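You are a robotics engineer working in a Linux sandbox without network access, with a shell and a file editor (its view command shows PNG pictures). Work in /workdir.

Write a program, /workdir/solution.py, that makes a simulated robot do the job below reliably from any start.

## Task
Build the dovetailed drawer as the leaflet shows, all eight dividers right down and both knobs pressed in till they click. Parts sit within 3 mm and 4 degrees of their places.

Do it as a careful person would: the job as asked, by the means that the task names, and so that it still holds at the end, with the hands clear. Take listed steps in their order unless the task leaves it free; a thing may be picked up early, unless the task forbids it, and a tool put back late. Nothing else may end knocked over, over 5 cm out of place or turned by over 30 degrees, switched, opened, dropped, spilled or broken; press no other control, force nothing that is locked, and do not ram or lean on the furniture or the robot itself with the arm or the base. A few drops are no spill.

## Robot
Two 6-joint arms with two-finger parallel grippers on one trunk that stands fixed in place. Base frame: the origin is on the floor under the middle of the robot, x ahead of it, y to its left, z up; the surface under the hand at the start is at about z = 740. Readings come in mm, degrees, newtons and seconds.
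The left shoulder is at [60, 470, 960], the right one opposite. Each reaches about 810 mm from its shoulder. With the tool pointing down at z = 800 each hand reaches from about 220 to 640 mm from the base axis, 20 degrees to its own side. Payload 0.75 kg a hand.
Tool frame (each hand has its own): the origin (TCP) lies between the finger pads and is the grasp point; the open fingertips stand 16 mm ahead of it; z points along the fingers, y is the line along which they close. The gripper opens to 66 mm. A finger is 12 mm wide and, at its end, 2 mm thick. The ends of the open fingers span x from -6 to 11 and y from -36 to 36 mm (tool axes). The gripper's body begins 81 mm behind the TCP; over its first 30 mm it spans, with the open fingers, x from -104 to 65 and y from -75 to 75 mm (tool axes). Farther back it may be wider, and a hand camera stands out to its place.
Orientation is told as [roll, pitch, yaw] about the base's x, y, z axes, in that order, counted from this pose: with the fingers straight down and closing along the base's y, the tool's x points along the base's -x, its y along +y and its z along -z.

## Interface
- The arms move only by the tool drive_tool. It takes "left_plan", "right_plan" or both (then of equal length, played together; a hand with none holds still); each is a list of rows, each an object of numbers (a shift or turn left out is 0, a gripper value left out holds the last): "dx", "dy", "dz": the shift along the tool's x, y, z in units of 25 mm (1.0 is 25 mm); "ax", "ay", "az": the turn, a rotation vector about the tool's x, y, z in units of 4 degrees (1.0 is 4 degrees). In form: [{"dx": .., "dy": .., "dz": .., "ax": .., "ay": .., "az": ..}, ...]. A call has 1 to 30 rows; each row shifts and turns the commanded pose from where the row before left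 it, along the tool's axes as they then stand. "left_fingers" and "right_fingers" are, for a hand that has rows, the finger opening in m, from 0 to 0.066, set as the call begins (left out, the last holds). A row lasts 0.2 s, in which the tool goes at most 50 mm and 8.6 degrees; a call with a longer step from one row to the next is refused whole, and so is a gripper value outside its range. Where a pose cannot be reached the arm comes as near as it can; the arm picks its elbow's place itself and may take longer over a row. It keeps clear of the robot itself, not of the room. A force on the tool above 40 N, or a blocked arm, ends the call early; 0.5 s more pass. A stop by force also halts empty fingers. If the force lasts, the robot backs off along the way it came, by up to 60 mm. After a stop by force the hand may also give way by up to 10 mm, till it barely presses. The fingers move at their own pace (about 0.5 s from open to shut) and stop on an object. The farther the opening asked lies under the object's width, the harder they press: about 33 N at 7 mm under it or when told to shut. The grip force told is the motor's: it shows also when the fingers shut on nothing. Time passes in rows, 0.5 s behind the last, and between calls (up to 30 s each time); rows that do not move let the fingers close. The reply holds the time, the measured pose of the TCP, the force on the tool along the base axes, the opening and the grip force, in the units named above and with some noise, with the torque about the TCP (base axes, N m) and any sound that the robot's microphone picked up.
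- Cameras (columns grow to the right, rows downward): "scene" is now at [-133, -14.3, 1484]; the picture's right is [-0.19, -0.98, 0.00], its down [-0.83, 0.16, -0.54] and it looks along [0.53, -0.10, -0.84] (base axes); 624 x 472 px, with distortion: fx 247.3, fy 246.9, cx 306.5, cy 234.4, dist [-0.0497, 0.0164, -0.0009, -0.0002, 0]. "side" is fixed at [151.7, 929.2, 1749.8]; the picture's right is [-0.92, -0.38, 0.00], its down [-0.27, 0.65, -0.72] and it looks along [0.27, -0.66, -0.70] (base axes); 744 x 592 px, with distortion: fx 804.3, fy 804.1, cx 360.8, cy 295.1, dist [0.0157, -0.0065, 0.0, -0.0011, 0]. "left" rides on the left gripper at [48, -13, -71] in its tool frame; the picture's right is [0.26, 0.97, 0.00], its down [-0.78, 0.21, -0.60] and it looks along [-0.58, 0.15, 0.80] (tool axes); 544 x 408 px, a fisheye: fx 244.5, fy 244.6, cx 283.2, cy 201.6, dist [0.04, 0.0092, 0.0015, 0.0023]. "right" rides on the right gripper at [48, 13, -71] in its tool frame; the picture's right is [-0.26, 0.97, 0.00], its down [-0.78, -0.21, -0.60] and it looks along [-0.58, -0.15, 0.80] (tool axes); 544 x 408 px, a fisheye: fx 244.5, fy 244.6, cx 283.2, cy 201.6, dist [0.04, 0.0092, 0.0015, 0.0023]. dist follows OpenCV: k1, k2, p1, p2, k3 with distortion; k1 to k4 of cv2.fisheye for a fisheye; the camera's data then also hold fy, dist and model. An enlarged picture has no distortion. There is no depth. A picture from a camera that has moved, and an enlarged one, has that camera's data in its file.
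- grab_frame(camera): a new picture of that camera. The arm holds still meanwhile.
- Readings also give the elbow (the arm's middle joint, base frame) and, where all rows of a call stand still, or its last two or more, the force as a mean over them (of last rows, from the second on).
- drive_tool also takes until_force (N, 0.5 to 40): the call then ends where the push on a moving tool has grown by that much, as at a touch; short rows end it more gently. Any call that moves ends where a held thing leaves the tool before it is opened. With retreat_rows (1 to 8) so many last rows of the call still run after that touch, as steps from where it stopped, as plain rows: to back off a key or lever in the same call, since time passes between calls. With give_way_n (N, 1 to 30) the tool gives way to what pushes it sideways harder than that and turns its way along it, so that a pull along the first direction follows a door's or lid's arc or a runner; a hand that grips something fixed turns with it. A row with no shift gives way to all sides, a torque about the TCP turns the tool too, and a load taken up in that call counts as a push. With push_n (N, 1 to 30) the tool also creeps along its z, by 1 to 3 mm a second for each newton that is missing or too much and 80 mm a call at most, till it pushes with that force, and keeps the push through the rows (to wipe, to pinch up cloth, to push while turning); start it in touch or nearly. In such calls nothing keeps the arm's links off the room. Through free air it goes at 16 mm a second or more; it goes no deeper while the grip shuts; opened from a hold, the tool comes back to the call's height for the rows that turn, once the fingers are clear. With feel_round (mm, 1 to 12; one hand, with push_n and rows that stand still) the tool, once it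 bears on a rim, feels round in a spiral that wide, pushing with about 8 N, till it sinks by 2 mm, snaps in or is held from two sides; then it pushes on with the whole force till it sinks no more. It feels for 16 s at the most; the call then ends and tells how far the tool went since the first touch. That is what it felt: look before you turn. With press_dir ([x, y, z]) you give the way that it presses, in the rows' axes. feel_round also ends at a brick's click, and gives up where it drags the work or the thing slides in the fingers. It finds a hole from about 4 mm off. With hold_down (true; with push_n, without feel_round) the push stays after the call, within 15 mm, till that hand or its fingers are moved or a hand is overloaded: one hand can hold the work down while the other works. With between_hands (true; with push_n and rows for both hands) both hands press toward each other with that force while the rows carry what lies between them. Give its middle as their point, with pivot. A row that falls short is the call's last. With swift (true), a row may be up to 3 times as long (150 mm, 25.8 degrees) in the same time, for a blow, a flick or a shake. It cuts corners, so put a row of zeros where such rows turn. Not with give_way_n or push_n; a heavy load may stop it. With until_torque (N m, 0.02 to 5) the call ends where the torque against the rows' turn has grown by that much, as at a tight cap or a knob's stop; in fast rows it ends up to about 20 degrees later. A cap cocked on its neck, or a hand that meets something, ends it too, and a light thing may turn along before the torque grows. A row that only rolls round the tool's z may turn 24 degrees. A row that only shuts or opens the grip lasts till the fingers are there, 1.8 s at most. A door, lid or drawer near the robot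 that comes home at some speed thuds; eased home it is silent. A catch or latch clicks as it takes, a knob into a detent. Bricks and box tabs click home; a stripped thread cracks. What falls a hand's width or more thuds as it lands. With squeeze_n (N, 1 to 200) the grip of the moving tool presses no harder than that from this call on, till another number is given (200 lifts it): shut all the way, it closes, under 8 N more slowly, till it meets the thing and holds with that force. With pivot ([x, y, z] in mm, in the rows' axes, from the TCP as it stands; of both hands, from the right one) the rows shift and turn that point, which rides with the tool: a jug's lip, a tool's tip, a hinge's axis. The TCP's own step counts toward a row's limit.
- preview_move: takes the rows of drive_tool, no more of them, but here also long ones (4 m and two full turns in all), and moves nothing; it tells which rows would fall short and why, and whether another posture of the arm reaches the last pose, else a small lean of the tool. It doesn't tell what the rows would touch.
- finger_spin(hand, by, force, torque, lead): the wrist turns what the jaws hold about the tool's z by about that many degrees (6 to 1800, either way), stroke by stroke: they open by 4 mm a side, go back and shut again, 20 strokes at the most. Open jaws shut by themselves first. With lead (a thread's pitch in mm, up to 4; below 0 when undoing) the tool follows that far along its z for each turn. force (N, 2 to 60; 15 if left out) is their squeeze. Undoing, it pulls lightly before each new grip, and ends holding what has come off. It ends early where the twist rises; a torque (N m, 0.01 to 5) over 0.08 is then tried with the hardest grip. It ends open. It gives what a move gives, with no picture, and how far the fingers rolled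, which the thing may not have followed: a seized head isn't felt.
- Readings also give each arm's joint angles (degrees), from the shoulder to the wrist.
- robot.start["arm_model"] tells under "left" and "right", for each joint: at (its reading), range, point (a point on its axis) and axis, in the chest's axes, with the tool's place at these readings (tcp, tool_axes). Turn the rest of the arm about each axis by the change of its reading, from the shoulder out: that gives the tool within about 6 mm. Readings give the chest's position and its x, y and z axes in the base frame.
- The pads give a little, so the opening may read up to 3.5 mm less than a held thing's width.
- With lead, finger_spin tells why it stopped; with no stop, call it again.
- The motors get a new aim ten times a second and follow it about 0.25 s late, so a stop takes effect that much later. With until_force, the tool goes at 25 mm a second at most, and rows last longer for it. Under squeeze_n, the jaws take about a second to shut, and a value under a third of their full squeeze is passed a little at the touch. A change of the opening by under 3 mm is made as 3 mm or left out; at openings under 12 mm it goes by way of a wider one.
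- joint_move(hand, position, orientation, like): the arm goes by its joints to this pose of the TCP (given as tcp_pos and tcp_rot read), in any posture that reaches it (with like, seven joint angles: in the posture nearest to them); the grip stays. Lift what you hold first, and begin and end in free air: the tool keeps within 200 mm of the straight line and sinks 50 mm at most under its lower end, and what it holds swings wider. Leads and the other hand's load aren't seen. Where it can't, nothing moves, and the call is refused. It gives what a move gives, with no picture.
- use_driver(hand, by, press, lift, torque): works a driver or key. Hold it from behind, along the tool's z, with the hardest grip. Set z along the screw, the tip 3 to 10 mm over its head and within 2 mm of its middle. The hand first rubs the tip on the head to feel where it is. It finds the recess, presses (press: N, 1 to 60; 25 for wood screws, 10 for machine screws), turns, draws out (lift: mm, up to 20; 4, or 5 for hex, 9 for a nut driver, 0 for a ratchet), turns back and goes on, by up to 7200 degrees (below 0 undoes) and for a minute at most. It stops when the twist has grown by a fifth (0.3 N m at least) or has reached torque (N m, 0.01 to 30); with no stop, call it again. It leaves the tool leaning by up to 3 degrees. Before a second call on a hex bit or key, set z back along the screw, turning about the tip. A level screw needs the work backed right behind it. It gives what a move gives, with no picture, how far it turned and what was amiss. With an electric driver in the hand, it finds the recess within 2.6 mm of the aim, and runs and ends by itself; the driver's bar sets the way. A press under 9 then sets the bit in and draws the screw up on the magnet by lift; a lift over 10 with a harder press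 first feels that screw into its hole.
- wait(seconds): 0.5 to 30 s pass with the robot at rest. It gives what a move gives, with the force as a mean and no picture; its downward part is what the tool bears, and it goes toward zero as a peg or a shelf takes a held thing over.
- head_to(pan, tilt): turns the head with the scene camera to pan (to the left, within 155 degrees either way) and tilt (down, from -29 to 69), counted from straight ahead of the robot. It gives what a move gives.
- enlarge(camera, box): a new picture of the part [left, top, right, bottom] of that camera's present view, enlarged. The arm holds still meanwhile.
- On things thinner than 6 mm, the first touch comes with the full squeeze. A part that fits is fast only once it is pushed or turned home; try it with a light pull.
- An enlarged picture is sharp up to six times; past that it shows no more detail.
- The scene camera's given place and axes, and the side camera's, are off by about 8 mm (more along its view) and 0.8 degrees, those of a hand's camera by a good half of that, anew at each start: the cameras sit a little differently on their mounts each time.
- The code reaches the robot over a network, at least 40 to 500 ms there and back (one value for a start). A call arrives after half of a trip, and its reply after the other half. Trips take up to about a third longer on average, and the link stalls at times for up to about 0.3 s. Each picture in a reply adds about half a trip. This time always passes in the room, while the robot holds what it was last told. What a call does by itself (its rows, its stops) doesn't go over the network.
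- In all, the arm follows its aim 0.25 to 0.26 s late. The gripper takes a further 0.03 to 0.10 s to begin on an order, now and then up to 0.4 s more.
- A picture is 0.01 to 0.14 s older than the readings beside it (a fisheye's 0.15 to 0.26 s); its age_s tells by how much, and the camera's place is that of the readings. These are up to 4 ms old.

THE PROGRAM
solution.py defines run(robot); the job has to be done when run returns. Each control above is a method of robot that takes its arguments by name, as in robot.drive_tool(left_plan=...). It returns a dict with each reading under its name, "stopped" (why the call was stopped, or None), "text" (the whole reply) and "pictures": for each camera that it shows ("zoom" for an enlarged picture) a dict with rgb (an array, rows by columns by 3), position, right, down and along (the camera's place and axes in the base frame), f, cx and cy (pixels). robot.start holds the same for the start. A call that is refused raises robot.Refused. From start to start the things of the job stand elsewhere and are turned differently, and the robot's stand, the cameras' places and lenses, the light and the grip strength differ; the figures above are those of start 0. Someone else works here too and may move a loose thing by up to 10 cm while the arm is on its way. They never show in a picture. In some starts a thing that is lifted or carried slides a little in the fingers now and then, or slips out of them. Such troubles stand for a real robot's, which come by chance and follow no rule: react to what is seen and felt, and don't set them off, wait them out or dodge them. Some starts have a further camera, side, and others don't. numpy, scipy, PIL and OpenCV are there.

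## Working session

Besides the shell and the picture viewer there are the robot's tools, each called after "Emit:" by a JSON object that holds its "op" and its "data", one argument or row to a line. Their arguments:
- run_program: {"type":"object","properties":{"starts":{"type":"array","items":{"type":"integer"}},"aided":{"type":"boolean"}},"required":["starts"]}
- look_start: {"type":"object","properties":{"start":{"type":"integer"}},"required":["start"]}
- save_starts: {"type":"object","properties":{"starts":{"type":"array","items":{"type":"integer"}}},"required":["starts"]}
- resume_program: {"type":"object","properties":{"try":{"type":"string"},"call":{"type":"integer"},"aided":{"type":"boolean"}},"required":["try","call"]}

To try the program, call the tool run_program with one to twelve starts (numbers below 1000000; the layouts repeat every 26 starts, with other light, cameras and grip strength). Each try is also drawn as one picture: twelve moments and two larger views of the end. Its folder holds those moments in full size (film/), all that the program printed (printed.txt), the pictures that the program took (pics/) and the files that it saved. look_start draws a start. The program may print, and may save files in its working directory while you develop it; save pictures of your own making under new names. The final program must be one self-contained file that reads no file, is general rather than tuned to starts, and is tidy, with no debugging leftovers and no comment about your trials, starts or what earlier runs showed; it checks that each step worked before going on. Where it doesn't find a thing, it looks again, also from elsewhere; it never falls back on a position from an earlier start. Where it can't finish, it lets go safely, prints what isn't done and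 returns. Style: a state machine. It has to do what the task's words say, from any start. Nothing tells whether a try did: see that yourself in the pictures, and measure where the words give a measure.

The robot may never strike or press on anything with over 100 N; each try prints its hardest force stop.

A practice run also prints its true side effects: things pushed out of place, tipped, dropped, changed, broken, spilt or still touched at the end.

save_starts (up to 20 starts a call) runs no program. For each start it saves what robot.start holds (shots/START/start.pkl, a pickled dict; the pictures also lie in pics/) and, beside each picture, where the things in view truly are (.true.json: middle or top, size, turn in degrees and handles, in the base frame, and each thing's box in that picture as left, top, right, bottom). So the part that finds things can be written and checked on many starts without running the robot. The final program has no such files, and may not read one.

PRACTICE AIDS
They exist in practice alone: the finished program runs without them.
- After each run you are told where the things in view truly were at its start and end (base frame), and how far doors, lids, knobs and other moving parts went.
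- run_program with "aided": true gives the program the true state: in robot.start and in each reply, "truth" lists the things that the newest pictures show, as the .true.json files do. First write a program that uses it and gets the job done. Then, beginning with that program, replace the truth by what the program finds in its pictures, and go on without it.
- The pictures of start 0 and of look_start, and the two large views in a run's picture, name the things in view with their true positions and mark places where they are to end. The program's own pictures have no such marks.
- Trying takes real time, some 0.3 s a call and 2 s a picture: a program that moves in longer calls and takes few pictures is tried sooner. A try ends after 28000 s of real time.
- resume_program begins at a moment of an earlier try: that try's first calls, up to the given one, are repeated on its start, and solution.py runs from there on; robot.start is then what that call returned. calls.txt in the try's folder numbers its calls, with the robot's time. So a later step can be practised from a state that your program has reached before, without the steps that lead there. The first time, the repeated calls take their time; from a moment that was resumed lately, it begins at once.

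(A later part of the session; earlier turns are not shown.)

View /workdir/pics/scenes_a.png

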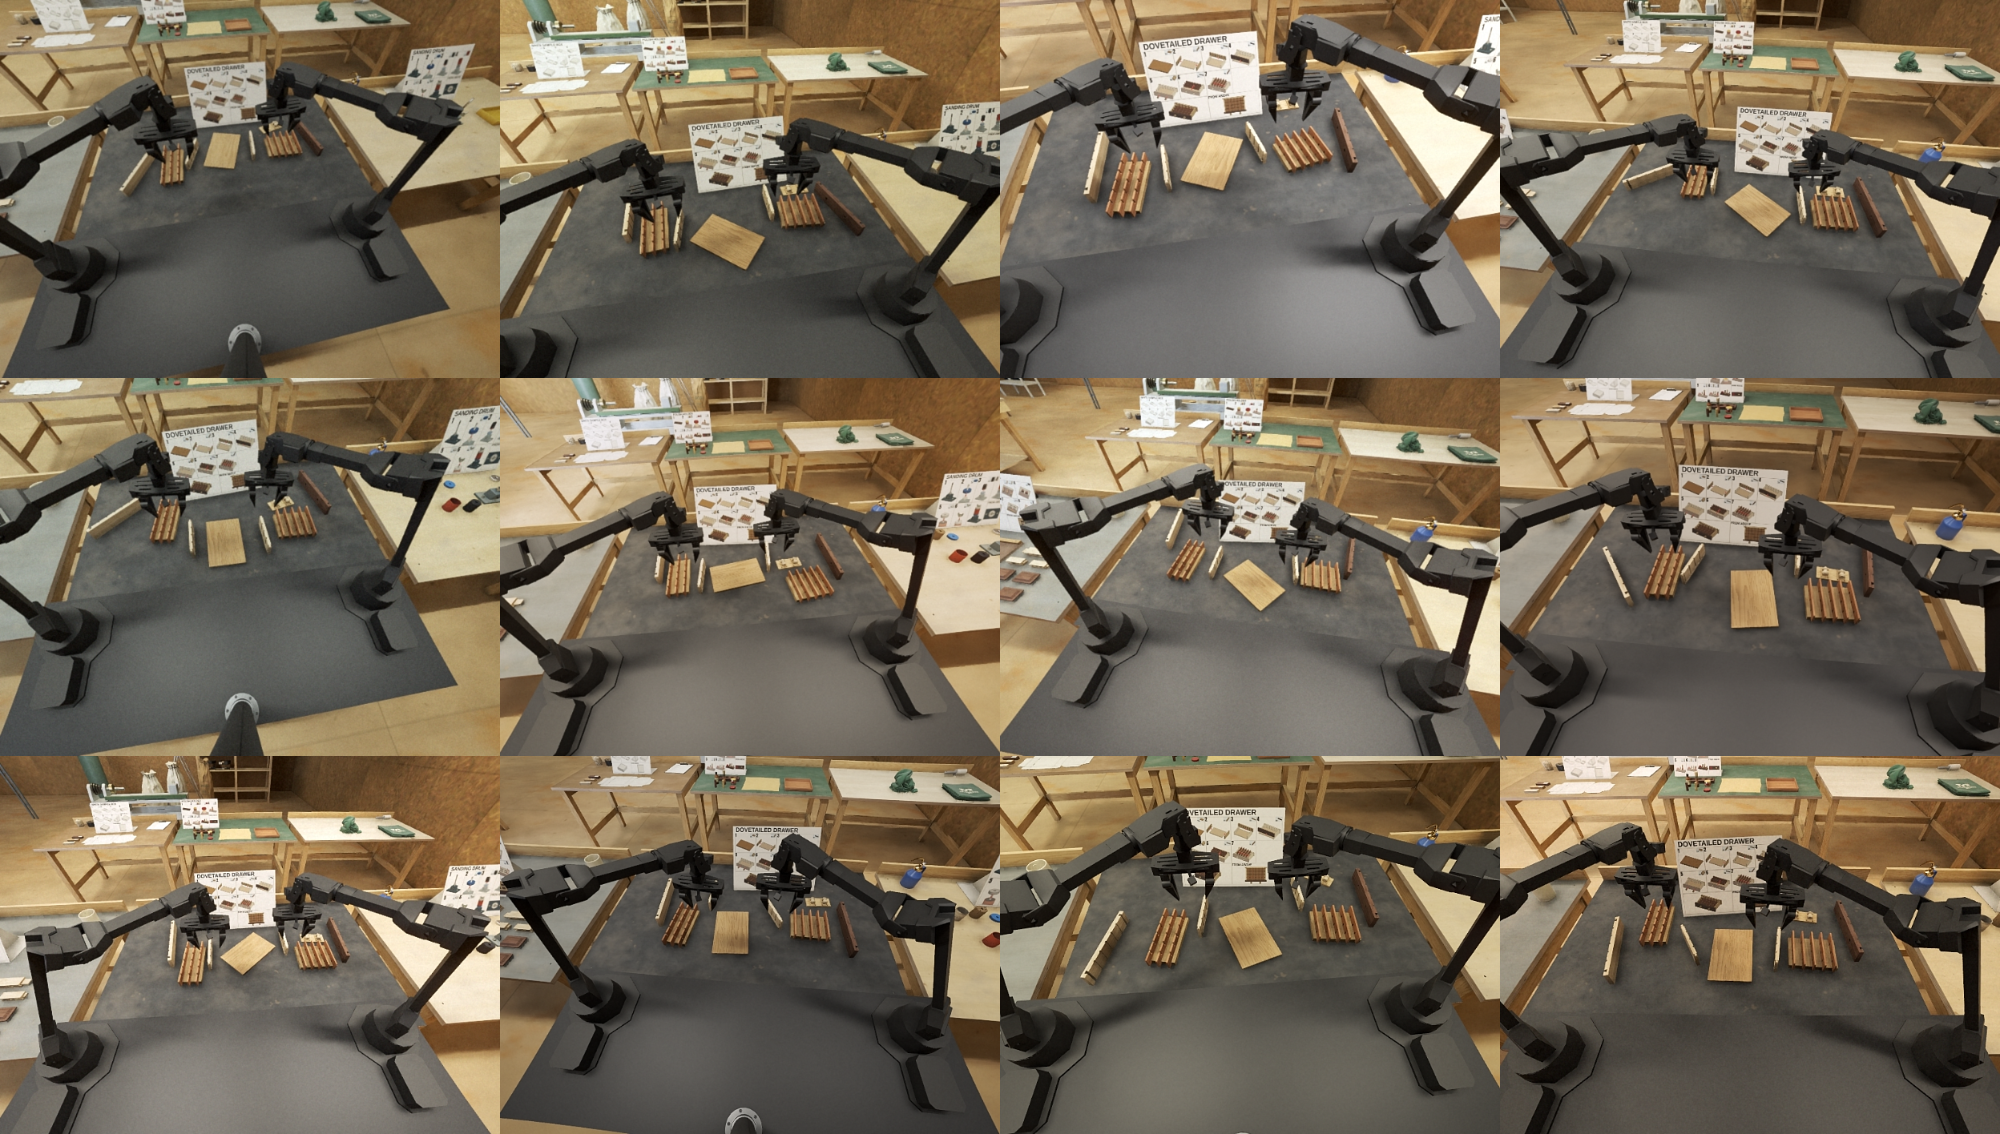

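```bash
cd /workdir && mkdir -p dev && cat > solution.py <<'EOF'
import numpy as np, time
from scipy.spatial.transform import Rotation as Rot
R0=np.diag([-1.,1,-1])
def pose(r,h):
    return np.array(r[h+"_tcp_pos"],float), Rot.from_euler("xyz",r[h+"_tcp_rot"],degrees=True).as_matrix()@R0
def run(robot):
    r=robot.start
    def show(tag,r,t0):
        print(tag,'t',r['t'],'real %.2f'%(time.time()-t0),r['left_tcp_pos'],r['left_tcp_rot'],r['left_contact_force'],r['stopped'],list(r.get('pictures',{})))
    def mv(tag,rows,**k):
        t0=time.time()
        r=robot.drive_tool(left_plan=rows,**k); show(tag,r,t0); return r
    r=mv('still',[{}]); print(r['text']); print(r.keys()); print(r.get('truth'))
    r=mv('fwd100',[dict(dx=-1)]*4)
    r=mv('still',[{}])
    r=mv('down150',[dict(dz=1.5)]*4)
    r=mv('still',[{}])
    t0=time.time(); r=robot.wait(seconds=1); show('wait',r,t0)
    for i in range(6): r=mv('y+0.5',[dict(dy=0.02)])
    for i in range(8): r=mv('y-0.5',[dict(dy=-0.02)])
    for i in range(6): r=mv('x+1',[dict(dx=-0.04)])
    for i in range(8): r=mv('x-1',[dict(dx=0.04)])
    for i in range(4): r=mv('z+1',[dict(dz=-0.04)])
    for i in range(6): r=mv('z-1',[dict(dz=0.04)])
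    t0=time.time(); r=robot.grab_frame(camera='left'); show('grab',r,t0)
    t0=time.time(); r=robot.preview_move(left_plan=[dict(dx=-20)]); print(r['text'],r.keys(), time.time()-t0)
    t0=time.time(); r=robot.joint_move(hand='left',position=[400,200,900],orientation=[0,0,0]); show('joint',r,t0); print(r['text'])
    r=mv('still',[{}])
    t0=time.time(); r=robot.head_to(pan=0,tilt=55); show('head',r,t0)
EOF
```

```text
(no output)
```

Emit:
{"op": "run_program", "data": {
  "starts": [0]
}}

```text
start 0: the program crashed; ended at 47 s after 45 calls; force stops 0; side effects: none; picture: runs/004_start0/film.png
truly, at the start (base frame, mm): oak drawer bottom middle [594.0, -27.0, 745.0], turned -17.0 degrees; dovetailed side middle [572.0, 128.0, 768.0], turned -108.0 degrees; dovetailed side middle [576.0, -176.0, 768.0], turned 85.0 degrees; ash back board middle [518.0, 373.0, 768.0], turned -25.0 degrees; walnut face board middle [606.0, -478.0, 768.0], turned -169.0 degrees; long divider middle [526.0, 263.0, 767.0], turned 0.0 degrees; long divider middle [526.0, 228.0, 767.0], turned 0.0 degrees; long divider middle [525.0, 193.0, 767.0], turned 0.0 degrees; short divider middle [563.0, -266.0, 767.0], turned -2.0 degrees; short divider middle [562.0, -301.0, 767.0], turned -2.0 degrees; short divider middle [561.0, -336.0, 767.0], turned -2.0 degrees; short divider middle [560.0, -371.0, 767.0], turned -2.0 degrees; short divider middle [559.0, -406.0, 767.0], turned -2.0 degrees; turned knob middle [714.0, -283.0, 760.0], turned -72.0 degrees; turned knob middle [732.0, -340.0, 760.0], turned -72.0 degrees; wide grooved holder middle [561.0, -336.0, 749.0], turned -92.0 degrees
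truly, at the end (base frame, mm): oak drawer bottom middle [594.0, -27.0, 745.0], turned -17.0 degrees; dovetailed side middle [572.0, 128.0, 768.0], turned -108.0 degrees; dovetailed side middle [576.0, -176.0, 768.0], turned 85.0 degrees; ash back board middle [518.0, 373.0, 768.0], turned -25.0 degrees; walnut face board middle [606.0, -478.0, 768.0], turned -169.0 degrees; long divider middle [526.0, 263.0, 767.0], turned 0.0 degrees; long divider middle [526.0, 228.0, 767.0], turned 0.0 degrees; long divider middle [525.0, 193.0, 767.0], turned 0.0 degrees; short divider middle [563.0, -266.0, 767.0], turned -2.0 degrees; short divider middle [562.0, -301.0, 767.0], turned -2.0 degrees; short divider middle [561.0, -336.0, 767.0], turned -2.0 degrees; short divider middle [560.0, -371.0, 767.0], turned -2.0 degrees; short divider middle [559.0, -406.0, 767.0], turned -2.0 degrees; turned knob middle [714.0, -283.0, 760.0], turned -72.0 degrees; turned knob middle [732.0, -340.0, 760.0], turned -72.0 degrees; narrow grooved holder middle [526.0, 228.0, 749.0], turned -90.0 degrees
2, -0.2] [-10.3, 11.1, -1.9] None []
x+1 t 25.9 real 0.37 [367.5, 114.6, 929.3] [0.0, 0.2, -0.2] [-9.7, 11.4, -2.5] None []
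x+1 t 26.9 real 0.38 [369.3, 114.4, 929.3] [0.1, 0.2, -0.2] [-10.8, 10.4, -3.1] None []
x+1 t 28.0 real 0.58 [369.8, 114.5, 929.5] [0.0, 0.2, -0.2] [-10.0, 10.5, -3.0] None []
x-1 t 29.0 real 0.84 [370.4, 114.0, 929.4] [0.1, 0.2, -0.2] [-5.8, 5.7, -0.8] None []
x-1 t 30.0 real 0.37 [370.4, 114.0, 929.4] [0.1, 0.2, -0.2] [-0.8, 2.6, 0.9] None []
x-1 t 31.1 real 0.46 [370.1, 113.8, 929.2] [0.1, 0.2, -0.2] [2.6, -2.3, 2.3] None []
x-1 t 32.1 real 0.45 [369.6, 113.9, 929.0] [0.1, 0.2, -0.2] [1.9, -2.4, 2.6] None []
x-1 t 33.1 real 0.45 [368.5, 113.4, 928.1] [0.2, 0.3, -0.2] [4.9, -5.7, 4.9] None []
x-1 t 34.1 real 0.76 [367.6, 113.0, 927.6] [0.2, 0.3, -0.2] [5.0, -6.1, 3.0] None []
x-1 t 35.2 real 0.40 [366.6, 112.9, 927.2] [0.3, 0.4, -0.2] [4.8, -5.9, 3.8] None []
x-1 t 36.2 real 0.39 [365.6, 113.8, 925.6] [0.5, 0.6, -0.2] [7.4, -7.3, 2.5] None []
z+1 t 37.2 real 0.41 [365.3, 113.6, 925.4] [0.5, 0.6, -0.2] [4.8, -5.5, 0.9] None []
z+1 t 38.2 real 0.38 [365.1, 113.7, 925.4] [0.5, 0.6, -0.2] [3.9, -3.0, 0.1] None []
z+1 t 39.2 real 0.77 [364.9, 113.8, 925.4] [0.6, 0.6, -0.2] [0.2, 0.0, -3.2] None []
z+1 t 40.2 real 0.39 [364.4, 114.1, 925.4] [0.7, 0.7, -0.2] [-0.3, 0.2, -2.9] None []
z-1 t 41.2 real 0.41 [364.4, 114.0, 925.5] [0.7, 0.7, -0.2] [3.9, -2.2, 0.0] None []
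z-1 t 42.2 real 0.42 [364.3, 114.1, 925.5] [0.7, 0.7, -0.2] [4.7, -3.7, 1.5] None []
z-1 t 43.1 real 0.41 [364.3, 114.1, 925.5] [0.7, 0.7, -0.2] [2.5, -2.1, 0.5] None []
z-1 t 44.2 real 0.40 [365.0, 113.3, 925.4] [0.5, 0.6, -0.2] [6.5, -7.4, 2.7] None []
z-1 t 45.2 real 0.82 [365.2, 113.0, 925.0] [0.4, 0.5, -0.2] [6.0, -7.0, 2.2] None []
z-1 t 46.2 real 0.40 [365.0, 113.4, 924.9] [0.4, 0.5, -0.2] [5.6, -6.2, 3.1] None []
Traceback (most recent call last):
  File "solution.py", line 25, in run
    t0=time.time(); r=robot.grab_frame(camera='left'); show('grab',r,t0)
                                                       ~~~~^^^^^^^^^^^^^
  File "solution.py", line 9, in show
    print(tag,'t',r['t'],'real %.2f'%(time.time()-t0),r['left_tcp_pos'],r['left_tcp_rot'],r['left_contact_force'],r['stopped'],list(r.get('pictures',{})))
                  ~^^^^^
KeyError: 't'
```

```bash
cd /workdir && head -50 runs/004_start0/printed.txt | cut -c1-400
```

```text
still t 0.9 real 0.47 [267.0, 114.0, 1077.1] [0.4, 0.3, -0.2] [2.1, -4.3, 3.6] None []
t: 0.9
left_tcp_pos: [267.0, 114.0, 1077.1]
left_tcp_rot: [0.4, 0.3, -0.2]
left_contact_force: [2.1, -4.3, 3.6]
left_mean force: [2.54, -4.22, 3.47]
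left_ft_torque: [0.22, 0.17, 0.03]
left_width: 65.9
left_finger_force: 0.0
left_joint angles: [59.8, 11.0, 0.0, 72.6, 0.1, 97.0, 59.6]
left_elbow: [118.2, 370.0, 1243.0]
right_tcp_pos: [355.7, -218.6, 1042.9]
right_tcp_rot: [-0.2, 0.6, 0.0]
right_contact_force: [0.7, 2.0, -0.2]
right_mean force: [0.22, 0.71, 0.67]
right_ft_torque: [-0.04, 0.01, -0.04]
right_width: 65.9
right_finger_force: 0.0
right_joint angles: [40.2, 5.9, 0.0, 85.9, 0.3, 88.8, 40.2]
right_elbow: [129.1, -412.2, 1252.1]
left joints allow a turn about the tool's z of: [230.0, -110.0]
chest position: [-0.1, 0.0, 959.9]
chest axes: [[1.0, 0.0, 0.0], [0.0, 1.0, 0.0], [0.0, 0.0, 1.0]]
head pan, tilt: [-11.0, 57.3]
dict_keys(['stopped', 'text', 't', 'left_tcp_pos', 'left_tcp_rot', 'left_contact_force', 'left_mean force', 'left_ft_torque', 'left_width', 'left_finger_force', 'left_joint angles', 'left_elbow', 'right_tcp_pos', 'right_tcp_rot', 'right_contact_force', 'right_mean force', 'right_ft_torque', 'right_width', 'right_finger_force', 'right_joint angles', 'right_elbow', "left joints allow a turn about th
None
fwd100 t 2.5 real 0.90 [363.6, 114.6, 1079.7] [0.0, 0.1, -0.1] [-11.8, 12.8, -9.3] None []
still t 3.5 real 0.44 [364.5, 114.5, 1079.7] [0.1, 0.1, -0.1] [-12.0, 13.5, -9.8] None []
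down150 t 5.2 real 0.85 [366.7, 113.1, 935.8] [-0.3, -0.2, -0.2] [1.8, -2.0, 4.9] None []
still t 6.1 real 0.85 [366.8, 113.2, 934.5] [-0.3, -0.2, -0.2] [2.1, -2.4, 4.1] None []
wait t 8.0 real 0.66 [366.6, 113.5, 933.9] [-0.2, -0.1, -0.2] [-0.1, -2.1, 3.7] None []
y+0.5 t 8.9 real 0.38 [366.6, 113.7, 933.6] [-0.2, -0.1, -0.2] [-0.1, -0.4, 3.6] None []
y+0.5 t 10.0 real 0.42 [366.8, 114.1, 932.7] [-0.2, 0.0, -0.2] [2.7, -4.6, 5.1] None []
y+0.5 t 11.0 real 0.39 [366.7, 114.3, 932.4] [-0.2, 0.0, -0.2] [1.8, -2.4, 4.0] None []
y+0.5 t 12.0 real 0.72 [366.6, 114.6, 931.9] [-0.1, 0.0, -0.2] [1.6, -2.1, 4.2] None []
y+0.5 t 12.9 real 0.39 [366.3, 115.8, 930.3] [0.0, 0.2, -0.2] [3.4, -5.1, 3.7] None []
y+0.5 t 13.9 real 0.37 [366.2, 116.0, 930.0] [0.1, 0.2, -0.2] [4.3, -4.3, 3.8] None []
y-0.5 t 14.9 real 0.40 [366.0, 116.1, 929.6] [0.1, 0.2, -0.2] [1.9, -4.0, 3.0] None []
y-0.5 t 15.9 real 0.40 [365.9, 116.2, 929.3] [0.1, 0.2, -0.2] [3.8, -2.0, 3.3] None []
y-0.5 t 16.9 real 0.37 [365.9, 116.3, 929.2] [0.1, 0.3, -0.2] [-1.8, 1.5, 0.8] None []
y-0.5 t 18.0 real 0.85 [366.0, 116.3, 929.1] [0.1, 0.3, -0.2] [-2.8, 3.6, 0.6] None []
y-0.5 t 19.0 real 0.46 [366.1, 116.1, 929.0] [0.1, 0.3, -0.2] [-4.3, 4.2, 1.5] None []
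y-0.5 t 20.0 real 0.48 [366.1, 116.0, 929.0] [0.1, 0.3, -0.2] [-5.1, 7.3, -0.9] None []
y-0.5 t 21.0 real 0.39 [366.2, 115.9, 929.1] [0.1, 0.2, -0.2] [-7.0, 7.1, -1.5] None []
y-0.5 t 22.0 real 0.36 [365.7, 115.4, 929.2] [0.1, 0.2, -0.2] [-8.9, 11.3, -2.2] None []
x+1 t 22.9 real 0.76 [366.0, 114.9, 929.2] [0.1, 0.2, -0.2] [-9.8, 11.7, -2.3] None []
x+1 t 23.9 real 0.39 [366.5, 114.7, 929.5] [0.0, 0.2, -0.2] [-8.4, 9.9, -3.2] None []
x+1 t 24.9 real 0.38 [367.0, 114.2, 929.5] [0.0, 0.2, -0.2] [-10.3, 11.1, -1.9] None []
x+1 t 25.9 real 0.37 [367.5, 114.6, 929.3] [0.0, 0.2, -0.2] [-9.7, 11.4, -2.5] None []
x+1 t 26.9 real 0.38 [369.3, 114.4, 929.3] [0.1, 0.2, -0.2] [-10.8, 10.4, -3.1] None []
```

```bash
cd /workdir && cat > dev/lib0.py <<'EOF'
import numpy as np, time, pickle, cv2
from scipy.spatial.transform import Rotation as Rot
R0=np.diag([-1.,1,-1])
def T_(R=None,p=None):
    T=np.eye(4)
    if R is not None: T[:3,:3]=R
    if p is not None: T[:3,3]=p
    return T
def rv(v): return Rot.from_rotvec(v).as_matrix()
def lg(R): return Rot.from_matrix(R).as_rotvec()
def inv(T): return T_(T[:3,:3].T,-T[:3,:3].T@T[:3,3])
def rpy(e): return Rot.from_euler("xyz",e,degrees=True).as_matrix()@R0
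def torpy(R): return Rot.from_matrix(R@R0).as_euler("xyz",degrees=True)
def pose(r,h): return T_(rpy(r[h+"_tcp_rot"]),r[h+"_tcp_pos"])
def campose(p): return T_(np.array([p['right'],p['down'],p['along']]).T,p['position'])
class Arm:
    def __init__(s,robot,h):
        s.robot,s.h=robot,h
        r=robot.start
        m=r['arm_model'][h]; idx=[0,1,3,4,5,6]
        c=np.array([0,0,960.])
        s.q0=np.radians(np.array(m['at'])[idx]); s.pt=np.array(m['point'])[idx]+c; s.ax=np.array(m['axis'])[idx]
        s.ax/=np.linalg.norm(s.ax,axis=1)[:,None]
        s.rng=np.radians(np.array(m['range'])[idx])
        s.T0=T_(Rot.from_matrix(np.array(m['tool_axes']).T).as_matrix(),np.array(m['tcp'])+c)
        s.r=r; s.cmd=pose(r,h)
        s.TC=inv(pose(r,h))@campose(r['pictures'][h])
    def fk(s,q,jac=False):
        T=np.eye(4); P=[];A=[]
        for i in range(6):
            P.append(T[:3,:3]@s.pt[i]+T[:3,3]); A.append(T[:3,:3]@s.ax[i])
            R=rv(s.ax[i]*(q[i]-s.q0[i])); T=T@T_(R,s.pt[i]-R@s.pt[i])
        T=T@s.T0
        if not jac: return T
        P=np.array(P);A=np.array(A)
        return T,np.vstack([np.cross(A,T[:3,3]-P).T,A.T])
    def ik(s,T,q):
        q=np.array(q,float)
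        W=np.array([1,1,1,200,200,200.])
        for _ in range(60):
            F,J=s.fk(q,True)
            e=np.r_[T[:3,3]-F[:3,3],lg(T[:3,:3]@F[:3,:3].T)]*W
            if np.linalg.norm(e)<1e-3: break
            J=J*W[:,None]
            d=np.linalg.solve(J.T@J+np.eye(6)*4,J.T@e)
            q=np.clip(q+d*min(1,0.3/max(1e-9,np.abs(d).max())),s.rng[:,0],s.rng[:,1])
        return q,np.linalg.norm(e)
    def qread(s,r=None):
        r=r or s.r
        return s.ik(pose(r,s.h),np.radians(np.array(r[s.h+'_joint angles'])[[0,1,3,4,5,6]]))[0]
    def rows(s,Ts):
        out=[];c=s.cmd
        for T in Ts:
            D=inv(c)@T; w=np.degrees(lg(D[:3,:3]))/4; d=D[:3,3]/25
            out.append(dict(dx=float(d[0]),dy=float(d[1]),dz=float(d[2]),ax=float(w[0]),ay=float(w[1]),az=float(w[2]))); c=T
        return out
    def play(s,Ts,fingers=None,**k):
        for i in range(0,len(Ts),30):
            kw={s.h+'_plan':s.rows(Ts[i:i+30])}
            if fingers is not None: kw[s.h+'_fingers']=fingers/1000
            s.r=s.robot.drive_tool(**kw,**k); s.cmd=Ts[i:i+30][-1]
            if s.r['stopped']: print('STOP',s.r['stopped']); s.cmd=pose(s.r,s.h); break
        return s.r
    def line(s,T,step=30,deg=7,hold=0,**k):
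        d=T[:3,3]-s.cmd[:3,3]; w=lg(T[:3,:3]@s.cmd[:3,:3].T)
        n=int(max(1,np.ceil(np.linalg.norm(d)/step),np.ceil(np.degrees(np.linalg.norm(w))/deg)))
        return s.play([T_(rv(w*i/n)@s.cmd[:3,:3],s.cmd[:3,3]+d*i/n) for i in range(1,n+1)]+[T]*hold,**k)
    def jm(s,T):
        s.r=s.robot.joint_move(hand=s.h,position=[float(v) for v in T[:3,3]],orientation=[float(v) for v in torpy(T[:3,:3])]); s.cmd=T.copy()
        return s.r
    def now(s): return pose(s.r,s.h)
def tool(p,yaw=0,pitch=0,roll=0): return T_(rpy([roll,pitch,yaw]),p)
def proj(p,X):
    X=np.atleast_2d(X); T=campose(p); c=(X-T[:3,3])@T[:3,:3]
    f,fy=p['f'],p.get('fy',p['f']); m=p.get('model')
    if m=='fisheye':
        r=np.hypot(c[:,0],c[:,1])+1e-9; th=np.arctan2(r,c[:,2]); k=p['dist']; t2=th*th
        s=th*(1+t2*(k[0]+t2*(k[1]+t2*(k[2]+t2*k[3]))))/r; x,y=c[:,0]*s,c[:,1]*s
    else:
        x,y=c[:,0]/c[:,2],c[:,1]/c[:,2]
        if m=='radial':
            k=p['dist']; r2=x*x+y*y; g=1+r2*(k[0]+r2*(k[1]+r2*k[4]))
            x,y=x*g+2*k[2]*x*y+k[3]*(r2+2*x*x),y*g+k[2]*(r2+2*y*y)+2*k[3]*x*y
    return np.c_[f*x+p['cx'],fy*y+p['cy']]
def save(name,p):
    cv2.imwrite(name+'.png',p['rgb'][:,:,::-1]); pickle.dump({k:v for k,v in p.items() if k!='rgb'},open(name+'.pkl','wb'))
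EOF
cat > dev/e1.py <<'EOF'
def run(robot):
    L,R=Arm(robot,'left'),Arm(robot,'right')
    print(L.TC.round(3),R.TC.round(3))
    L.jm(tool([330,650,1000],20)); R.jm(tool([330,-650,1000],-20))
    print(L.r['text'])
    def zoom(cam,X,mag,name,base=None):
        p=base or robot.start['pictures'][cam]
        h,w=p['rgb'].shape[:2]; u=proj(p,np.array(X,float))[0]
        box=[int(u[0]-w/mag/2),int(u[1]-h/mag/2),int(u[0]+w/mag/2),int(u[1]+h/mag/2)]
        r=robot.enlarge(camera=cam,box=box); save(name,r['pictures']['zoom']); print(name,box,r['pictures']['zoom']['f'],r['pictures']['zoom']['cx'],r['pictures']['zoom']['cy'])
    r=robot.grab_frame(camera='scene'); print(r.keys(), r['text']); save('scene',r['pictures']['scene'])
    save('side',robot.grab_frame(camera='side')['pictures']['side'])
    for n,b in (('leafA',[240,125,290,163]),('leafB',[282,122,332,160]),('leafC',[250,88,300,126]),('leafD',[284,84,334,122])):
        save(n,robot.enlarge(camera='scene',box=b)['pictures']['zoom'])
    zoom('side',[576,-176,768],6,'s_sideR')
    zoom('side',[572,128,768],6,'s_sideL')
    zoom('side',[723,-311,760],6,'s_knobs')
    zoom('side',[606,-478,768],5,'s_face')
    zoom('side',[420,420,768],6,'s_back1')
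    zoom('side',[526,228,767],4,'s_long')
    zoom('side',[561,-336,767],6,'s_short')
    zoom('scene',[594,-27,745],6,'c_bottom')
    zoom('scene',[518,373,768],5,'c_back')
    zoom('scene',[606,-478,768],6,'c_face')
EOF
cat dev/lib0.py dev/e1.py > solution.py
```

```text
(no output)
```

Emit:
{"op": "run_program", "data": {
  "starts": [0],
  "aided": true
}}

```text
start 0: the program ran to its end; ended at 12 s after 18 calls; force stops 0; side effects: none; picture: runs/005_start0/film.png
truly, at the start (base frame, mm): oak drawer bottom middle [594.0, -27.0, 745.0], turned -17.0 degrees; dovetailed side middle [572.0, 128.0, 768.0], turned -108.0 degrees; dovetailed side middle [576.0, -176.0, 768.0], turned 85.0 degrees; ash back board middle [518.0, 373.0, 768.0], turned -25.0 degrees; walnut face board middle [606.0, -478.0, 768.0], turned -169.0 degrees; long divider middle [526.0, 263.0, 767.0], turned 0.0 degrees; long divider middle [526.0, 228.0, 767.0], turned 0.0 degrees; long divider middle [525.0, 193.0, 767.0], turned 0.0 degrees; short divider middle [563.0, -266.0, 767.0], turned -2.0 degrees; short divider middle [562.0, -301.0, 767.0], turned -2.0 degrees; short divider middle [561.0, -336.0, 767.0], turned -2.0 degrees; short divider middle [560.0, -371.0, 767.0], turned -2.0 degrees; short divider middle [559.0, -406.0, 767.0], turned -2.0 degrees; turned knob middle [714.0, -283.0, 760.0], turned -72.0 degrees; turned knob middle [732.0, -340.0, 760.0], turned -72.0 degrees; wide grooved holder middle [561.0, -336.0, 749.0], turned -92.0 degrees
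truly, at the end (base frame, mm): oak drawer bottom middle [594.0, -27.0, 745.0], turned -17.0 degrees; dovetailed side middle [572.0, 128.0, 768.0], turned -108.0 degrees; dovetailed side middle [576.0, -176.0, 768.0], turned 85.0 degrees; ash back board middle [518.0, 373.0, 768.0], turned -25.0 degrees; walnut face board middle [606.0, -478.0, 768.0], turned -169.0 degrees; long divider middle [526.0, 263.0, 767.0], turned 0.0 degrees; long divider middle [526.0, 228.0, 767.0], turned 0.0 degrees; long divider middle [525.0, 193.0, 767.0], turned 0.0 degrees; short divider middle [563.0, -266.0, 767.0], turned -2.0 degrees; short divider middle [562.0, -301.0, 767.0], turned -2.0 degrees; short divider middle [561.0, -336.0, 767.0], turned -2.0 degrees; short divider middle [560.0, -371.0, 767.0], turned -2.0 degrees; short divider middle [559.0, -406.0, 767.0], turned -2.0 degrees; turned knob middle [714.0, -283.0, 760.0], turned -72.0 degrees; turned knob middle [732.0, -340.0, 760.0], turned -72.0 degrees; raised panel middle [365.0, 980.0, 750.0], turned -90.0 degrees
[[  0.257  -0.776  -0.576  48.13 ]
 [  0.966   0.207   0.153 -12.244]
 [  0.     -0.596   0.803 -71.459]
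 [  0.      0.      0.      1.   ]] [[-2.5600e-01 -7.7600e-01 -5.7700e-01  4.8416e+01]
 [ 9.6700e-01 -2.0600e-01 -1.5200e-01  1.2231e+01]
 [-1.0000e-03 -5.9700e-01  8.0300e-01 -7.0445e+01]
 [ 0.0000e+00  0.0000e+00  0.0000e+00  1.0000e+00]]
t: 2.7
left_tcp_pos: [330.9, 650.4, 989.8]
left_tcp_rot: [-0.5, 1.9, 19.8]
left_contact_force: [10.7, 5.9, 3.3]
left_ft_torque: [-0.08, 0.28, 0.04]
left_width: 65.9
left_finger_force: 0.1
left_joint angles: [-33.6, -3.4, 0.0, 107.6, 0.0, 77.8, -13.9]
left_elbow: [94.9, 492.9, 1263.1]
right_tcp_pos: [355.7, -218.7, 1042.9]
right_tcp_rot: [-0.1, 0.6, -0.1]
right_contact_force: [0.6, 0.8, 0.7]
right_ft_torque: [-0.07, -0.04, -0.02]
right_width: 65.9
right_finger_force: 0.1
right_joint angles: [40.2, 5.9, 0.0, 85.9, 0.3, 88.8, 40.2]
right_elbow: [129.1, -412.2, 1252.1]
chest position: [-0.1, 0.0, 959.9]
chest axes: [[1.0, 0.0001, 0.0], [-0.0001, 1.0, 0.0], [0.0, 0.0, 1.0]]
head pan, tilt: [-11.0, 57.3]
dict_keys(['stopped', 'text', 'taken', 'truth', 'pictures']) taken
s_sideR [314, 180, 438, 278] 4825.3 280.8 691.5
s_sideL [248, 289, 372, 388] 4792.5 674.1 36.4
s_knobs [272, 127, 396, 225] 4825.3 532.5 1009.2
s_face [340, 84, 489, 202] 4016.2 103.6 1054.0
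s_back1 [259, 467, 383, 565] 4831.7 610.2 -1030.6
s_long [217, 317, 403, 465] 3208.3 574.2 -87.6
s_short [350, 135, 474, 234] 4796.5 66.5 954.6
c_bottom [223, 145, 327, 224] 1455.3 499.4 532.4
c_back [108, 163, 233, 257] 1183.9 977.2 355.0
c_face [328, 125, 432, 203] 1449.4 -126.1 654.9
```

```bash
cd /workdir/runs/005_start0 && python3 -c "
import cv2,numpy as np
a=[cv2.imread(f'leaf{c}.png') for c in 'CDAB']
cv2.imwrite('/workdir/pics/m.png',np.vstack([np.hstack(a[:2]),np.hstack(a[2:])]))
a=[cv2.imread(f's_{c}.png') for c in ['sideR','sideL','knobs','back1']]
cv2.imwrite('/workdir/pics/m2.png',np.vstack([np.hstack(a[:2]),np.hstack(a[2:])]))
"
```

```text
(no output)
```

View /workdir/pics/m.png

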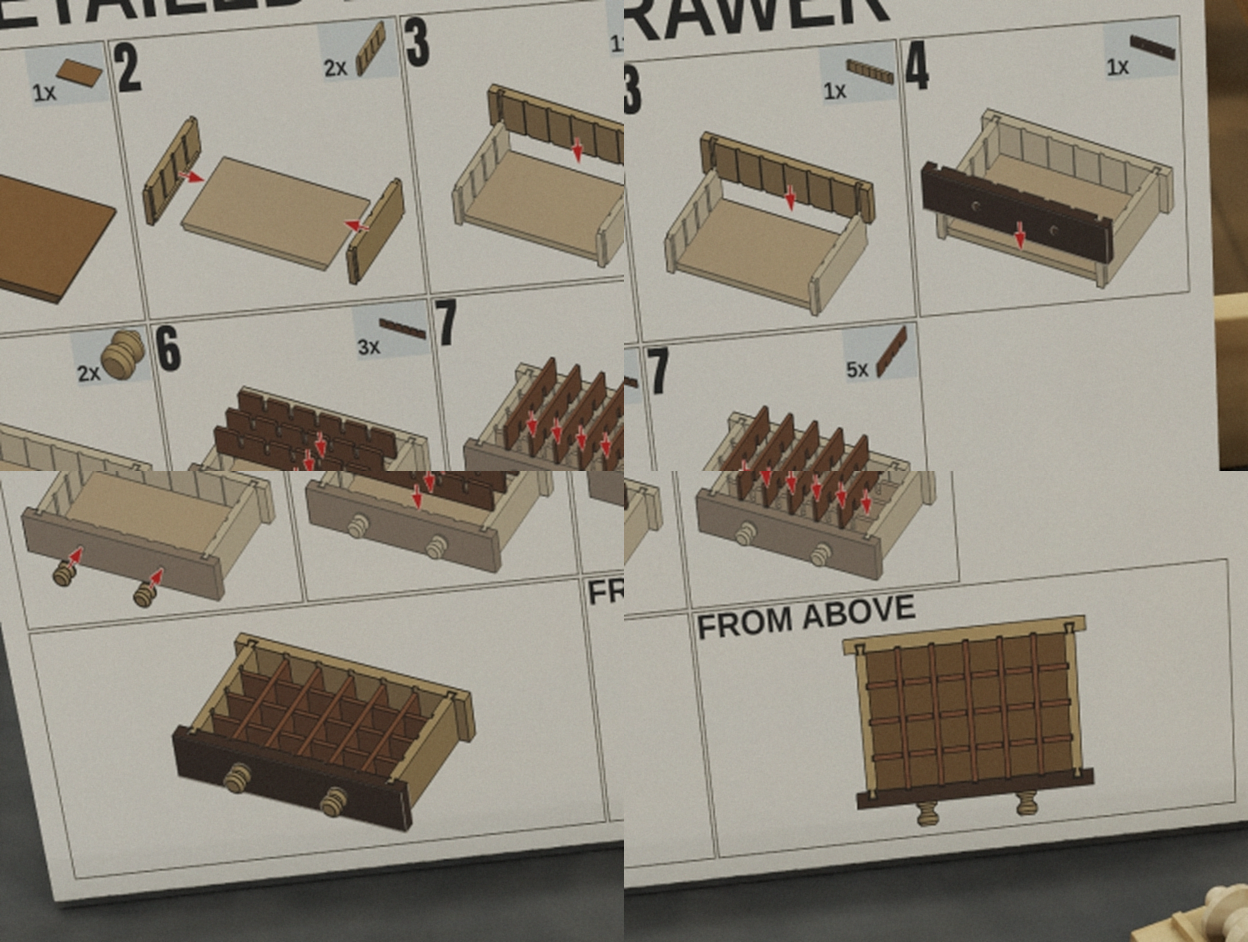

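View /workdir/pics/m2.png

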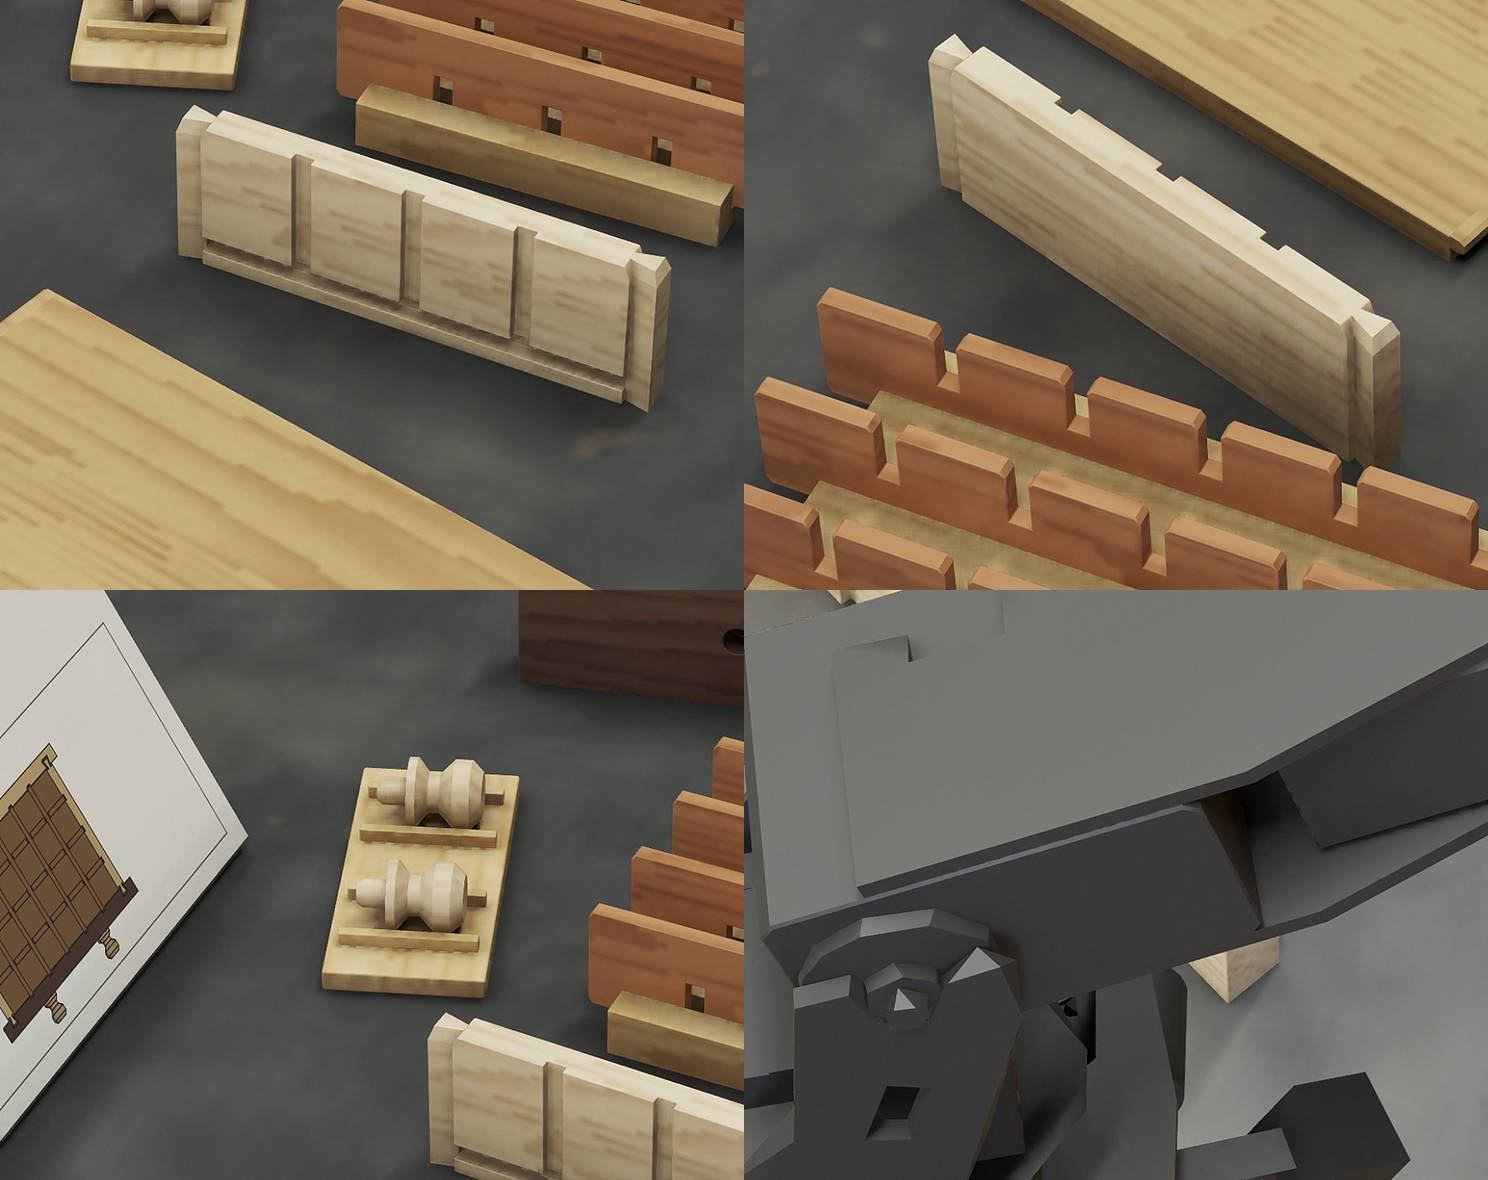

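```bash
cd /workdir && cat > dev/e2.py <<'EOF'
def run(robot):
    L,R=Arm(robot,'left'),Arm(robot,'right')
    def look(A,X,yaw,pitch,dist,name,roll=0,mags=(2.2,)):
        T=tool([0,0,0],yaw,pitch,roll); C=T@A.TC
        T[:3,3]=np.array(X)-C[:3,2]*dist-C[:3,3]
        q,e=A.ik(T,A.qread())
        print(name,T[:3,3].round(),'ik',round(e,2),np.degrees(q).round())
        if T[2,3]<835: print('low'); return
        try:
            up=A.cmd.copy(); up[2,3]=max(up[2,3],900); A.line(up)
            T2=T.copy(); T2[2,3]=max(T[2,3],900)
            A.jm(T2); A.line(T,hold=3)
        except robot.Refused as e:
            print('refused',e); return
        r=robot.grab_frame(camera=A.h); p=r['pictures'][A.h]; p['tcp']=A.now(); p['cmd']=A.cmd; save(name,p)
        u=proj(p,np.array(X,float))[0]
        for m in mags:
            s=272/m
            z=robot.enlarge(camera=A.h,box=[int(u[0]-s),int(u[1]-s*.75),int(u[0]+s),int(u[1]+s*.75)])['pictures']['zoom']; save(name+'_z%d'%m,z)
            print('   ',u.round(),z['f'],z['cx'],z['cy'],z['rgb'].shape)
    R.jm(tool([330,-450,1000],0))
    # back board, yaw -25, grooves on +y side
    c=np.array([518,373,796.]); u=np.array([np.cos(np.radians(-25)),np.sin(np.radians(-25)),0])
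    look(L,c-u*115,-115,15,170,'back_end',mags=(2.5,6))
    look(L,c,-115,0,260,'back_all',mags=(2,))
    look(L,c-u*40,-25,20,170,'back_top',mags=(3,))
    look(L,[526,263,776],-90,0,230,'long_all',mags=(2,5))
    c=np.array([572,128,796.]); u=np.array([np.cos(np.radians(-18)),np.sin(np.radians(-18)),0])
    look(L,c-u*70,-18,15,170,'side_end',mags=(3,6))
    look(L,c-[0,0,20],72,-10,210,'side_in',mags=(2,))
    c=np.array([594,-27,748.])
    look(L,c-u*120+[22,70,0],-70,-15,220,'bottom_corner',mags=(3,6))
    L.line(tool([400,150,950],-45)); L.jm(tool([330,450,1000],0))
    look(R,[576,-176,776],-95,0,220,'sideR_in',mags=(2,5))
    look(R,[723,-311,760],18,-15,170,'knob_a',mags=(2.5,5))
    look(R,[714,-283,760],-72,0,170,'knob_b',mags=(2.5,6))
    c=np.array([606,-478,780.]); u=np.array([np.cos(np.radians(11)),np.sin(np.radians(11)),0])
    look(R,c,-79,0,270,'face_front',mags=(2,))
    look(R,c,101,0,270,'face_in',mags=(2,))
    look(R,c-u*115+[0,0,16],11,20,170,'face_end',mags=(3,6))
    look(R,[559,-406,776],90,0,220,'short_all',mags=(2,))
EOF
cat dev/lib0.py dev/e2.py > solution.py
```

```text
(no output)
```

Emit:
{"op": "run_program", "data": {
  "starts": [0],
  "aided": true
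}}

```text
start 0: the program ran to its end; ended at 62 s after 56 calls; force stops 0; side effects: none; picture: runs/006_start0/film.png
truly, at the start (base frame, mm): oak drawer bottom middle [594.0, -27.0, 745.0], turned -17.0 degrees; dovetailed side middle [572.0, 128.0, 768.0], turned -108.0 degrees; dovetailed side middle [576.0, -176.0, 768.0], turned 85.0 degrees; ash back board middle [518.0, 373.0, 768.0], turned -25.0 degrees; walnut face board middle [606.0, -478.0, 768.0], turned -169.0 degrees; long divider middle [526.0, 263.0, 767.0], turned 0.0 degrees; long divider middle [526.0, 228.0, 767.0], turned 0.0 degrees; long divider middle [525.0, 193.0, 767.0], turned 0.0 degrees; short divider middle [563.0, -266.0, 767.0], turned -2.0 degrees; short divider middle [562.0, -301.0, 767.0], turned -2.0 degrees; short divider middle [561.0, -336.0, 767.0], turned -2.0 degrees; short divider middle [560.0, -371.0, 767.0], turned -2.0 degrees; short divider middle [559.0, -406.0, 767.0], turned -2.0 degrees; turned knob middle [714.0, -283.0, 760.0], turned -72.0 degrees; turned knob middle [732.0, -340.0, 760.0], turned -72.0 degrees; wide grooved holder middle [561.0, -336.0, 749.0], turned -92.0 degrees
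truly, at the end (base frame, mm): oak drawer bottom middle [594.0, -27.0, 745.0], turned -17.0 degrees; dovetailed side middle [572.0, 128.0, 768.0], turned -108.0 degrees; dovetailed side middle [576.0, -176.0, 768.0], turned 85.0 degrees; ash back board middle [518.0, 373.0, 768.0], turned -25.0 degrees; walnut face board middle [606.0, -478.0, 768.0], turned -169.0 degrees; long divider middle [526.0, 263.0, 767.0], turned 0.0 degrees; long divider middle [526.0, 228.0, 767.0], turned 0.0 degrees; long divider middle [525.0, 193.0, 767.0], turned 0.0 degrees; short divider middle [563.0, -266.0, 767.0], turned -2.0 degrees; short divider middle [562.0, -301.0, 767.0], turned -2.0 degrees; short divider middle [561.0, -336.0, 767.0], turned -2.0 degrees; short divider middle [560.0, -371.0, 767.0], turned -2.0 degrees; short divider middle [559.0, -406.0, 767.0], turned -2.0 degrees; turned knob middle [714.0, -283.0, 760.0], turned -72.0 degrees; turned knob middle [732.0, -340.0, 760.0], turned -72.0 degrees; wide grooved holder middle [561.0, -336.0, 749.0], turned -92.0 degrees
back_end [415. 456. 872.] ik 0.0 [ 10.   8. 120. -19.  50. -93.]
    [284. 200.] 553.3 269.6 277.5 (544, 544, 3)
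    [284. 200.] 1453.4 267.1 281.3 (544, 544, 3)
back_all [536. 477. 933.] ik 0.0 [  -1.   26.   78.   -0.   76. -116.]
    [288. 205.] 418.0 260.2 266.4 (544, 544, 3)
back_top [454. 388. 874.] ik 0.0 [ 14.  29.  86.  -4.  84. -10.]
    [284. 203.] 688.0 270.8 267.5 (544, 544, 3)
long_all [503. 347. 889.] ik 0.0 [ 15.  26.  87.  -0.  67. -75.]
    [289. 217.] 411.7 260.2 239.9 (544, 544, 3)
    [289. 217.] 1194.4 247.0 195.8 (544, 544, 3)
side_end [471. 146. 872.] ik 0.0 [36. 52. 44.  5. 98. 18.]
    [281. 204.] 683.2 282.2 264.3 (544, 544, 3)
    [281. 204.] 1453.4 291.8 257.3 (544, 544, 3)
side_in [564.  38. 859.] ik 77.04 [ 43.  62.  22.  -8.  96. 115.]
refused it found no way there; nothing moved
bottom_corner [446. 170. 829.] ik 0.0 [ 34.  29.  95.  13.  44. -44.]
low
sideR_in [ 604. -100.  882.] ik 61.17 [ 34.  62.  20.   0.  95. 129.]
refused it found no way there; nothing moved
knob_a [ 657. -318.  811.] ik 0.0 [14. 54. 53.  1. 58. -5.]
low
knob_b [ 712. -232.  826.] ik 105.37 [20. 70.  2.  0. 99. 92.]
low
face_front [ 614. -367.  926.] ik 0.0 [11. 48. 40.  0. 92. 89.]
    [286. 204.] 418.7 265.0 268.6 (544, 544, 3)
face_in [ 598. -589.  926.] ik 0.0 [ -12.   44.   48.   -0.   88. -113.]
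    [274. 215.] 411.6 296.5 241.8 (544, 544, 3)
face_end [ 467. -491.  875.] ik 0.0 [ -1.  30.  85.  -4.  85. -11.]
    [283. 204.] 687.6 274.0 267.5 (544, 544, 3)
    [283. 204.] 1436.1 276.1 263.2 (544, 544, 3)
short_all [ 538. -484.  882.] ik 0.0 [ -2.  29.  82.  -0.  68. -92.]
    [278. 208.] 416.1 284.4 257.5 (544, 544, 3)
```

```bash
cd /workdir && cat > dev/mont.py <<'EOF'
import sys,cv2,numpy as np
# usage: mont.py cols width files...
cols,w=int(sys.argv[1]),int(sys.argv[2]); ims=[]
for f in sys.argv[3:]:
    im=cv2.imread(f); s=w/im.shape[1]; im=cv2.resize(im,None,fx=s,fy=s,interpolation=cv2.INTER_AREA if s<1 else cv2.INTER_CUBIC)[:, :w]
    cv2.putText(im,f.split('/')[-1][:-4],(4,14),0,0.45,(0,255,0),1); ims.append(im)
h=max(i.shape[0] for i in ims); ims=[cv2.copyMakeBorder(i,0,h-i.shape[0],0,w-i.shape[1],0) for i in ims]
while len(ims)%cols: ims.append(np.zeros_like(ims[0]))
cv2.imwrite('/workdir/pics/m.png',np.vstack([np.hstack(ims[i:i+cols]) for i in range(0,len(ims),cols)]))
EOF
cd runs/006_start0; python3 ../../dev/mont.py 3 544 back_end.png back_end_z6.png back_all_z2.png side_end_z3.png side_end_z6.png face_end_z6.png face_front_z2.png face_in_z2.png long_all_z5.png
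```

```text
(no output)
```

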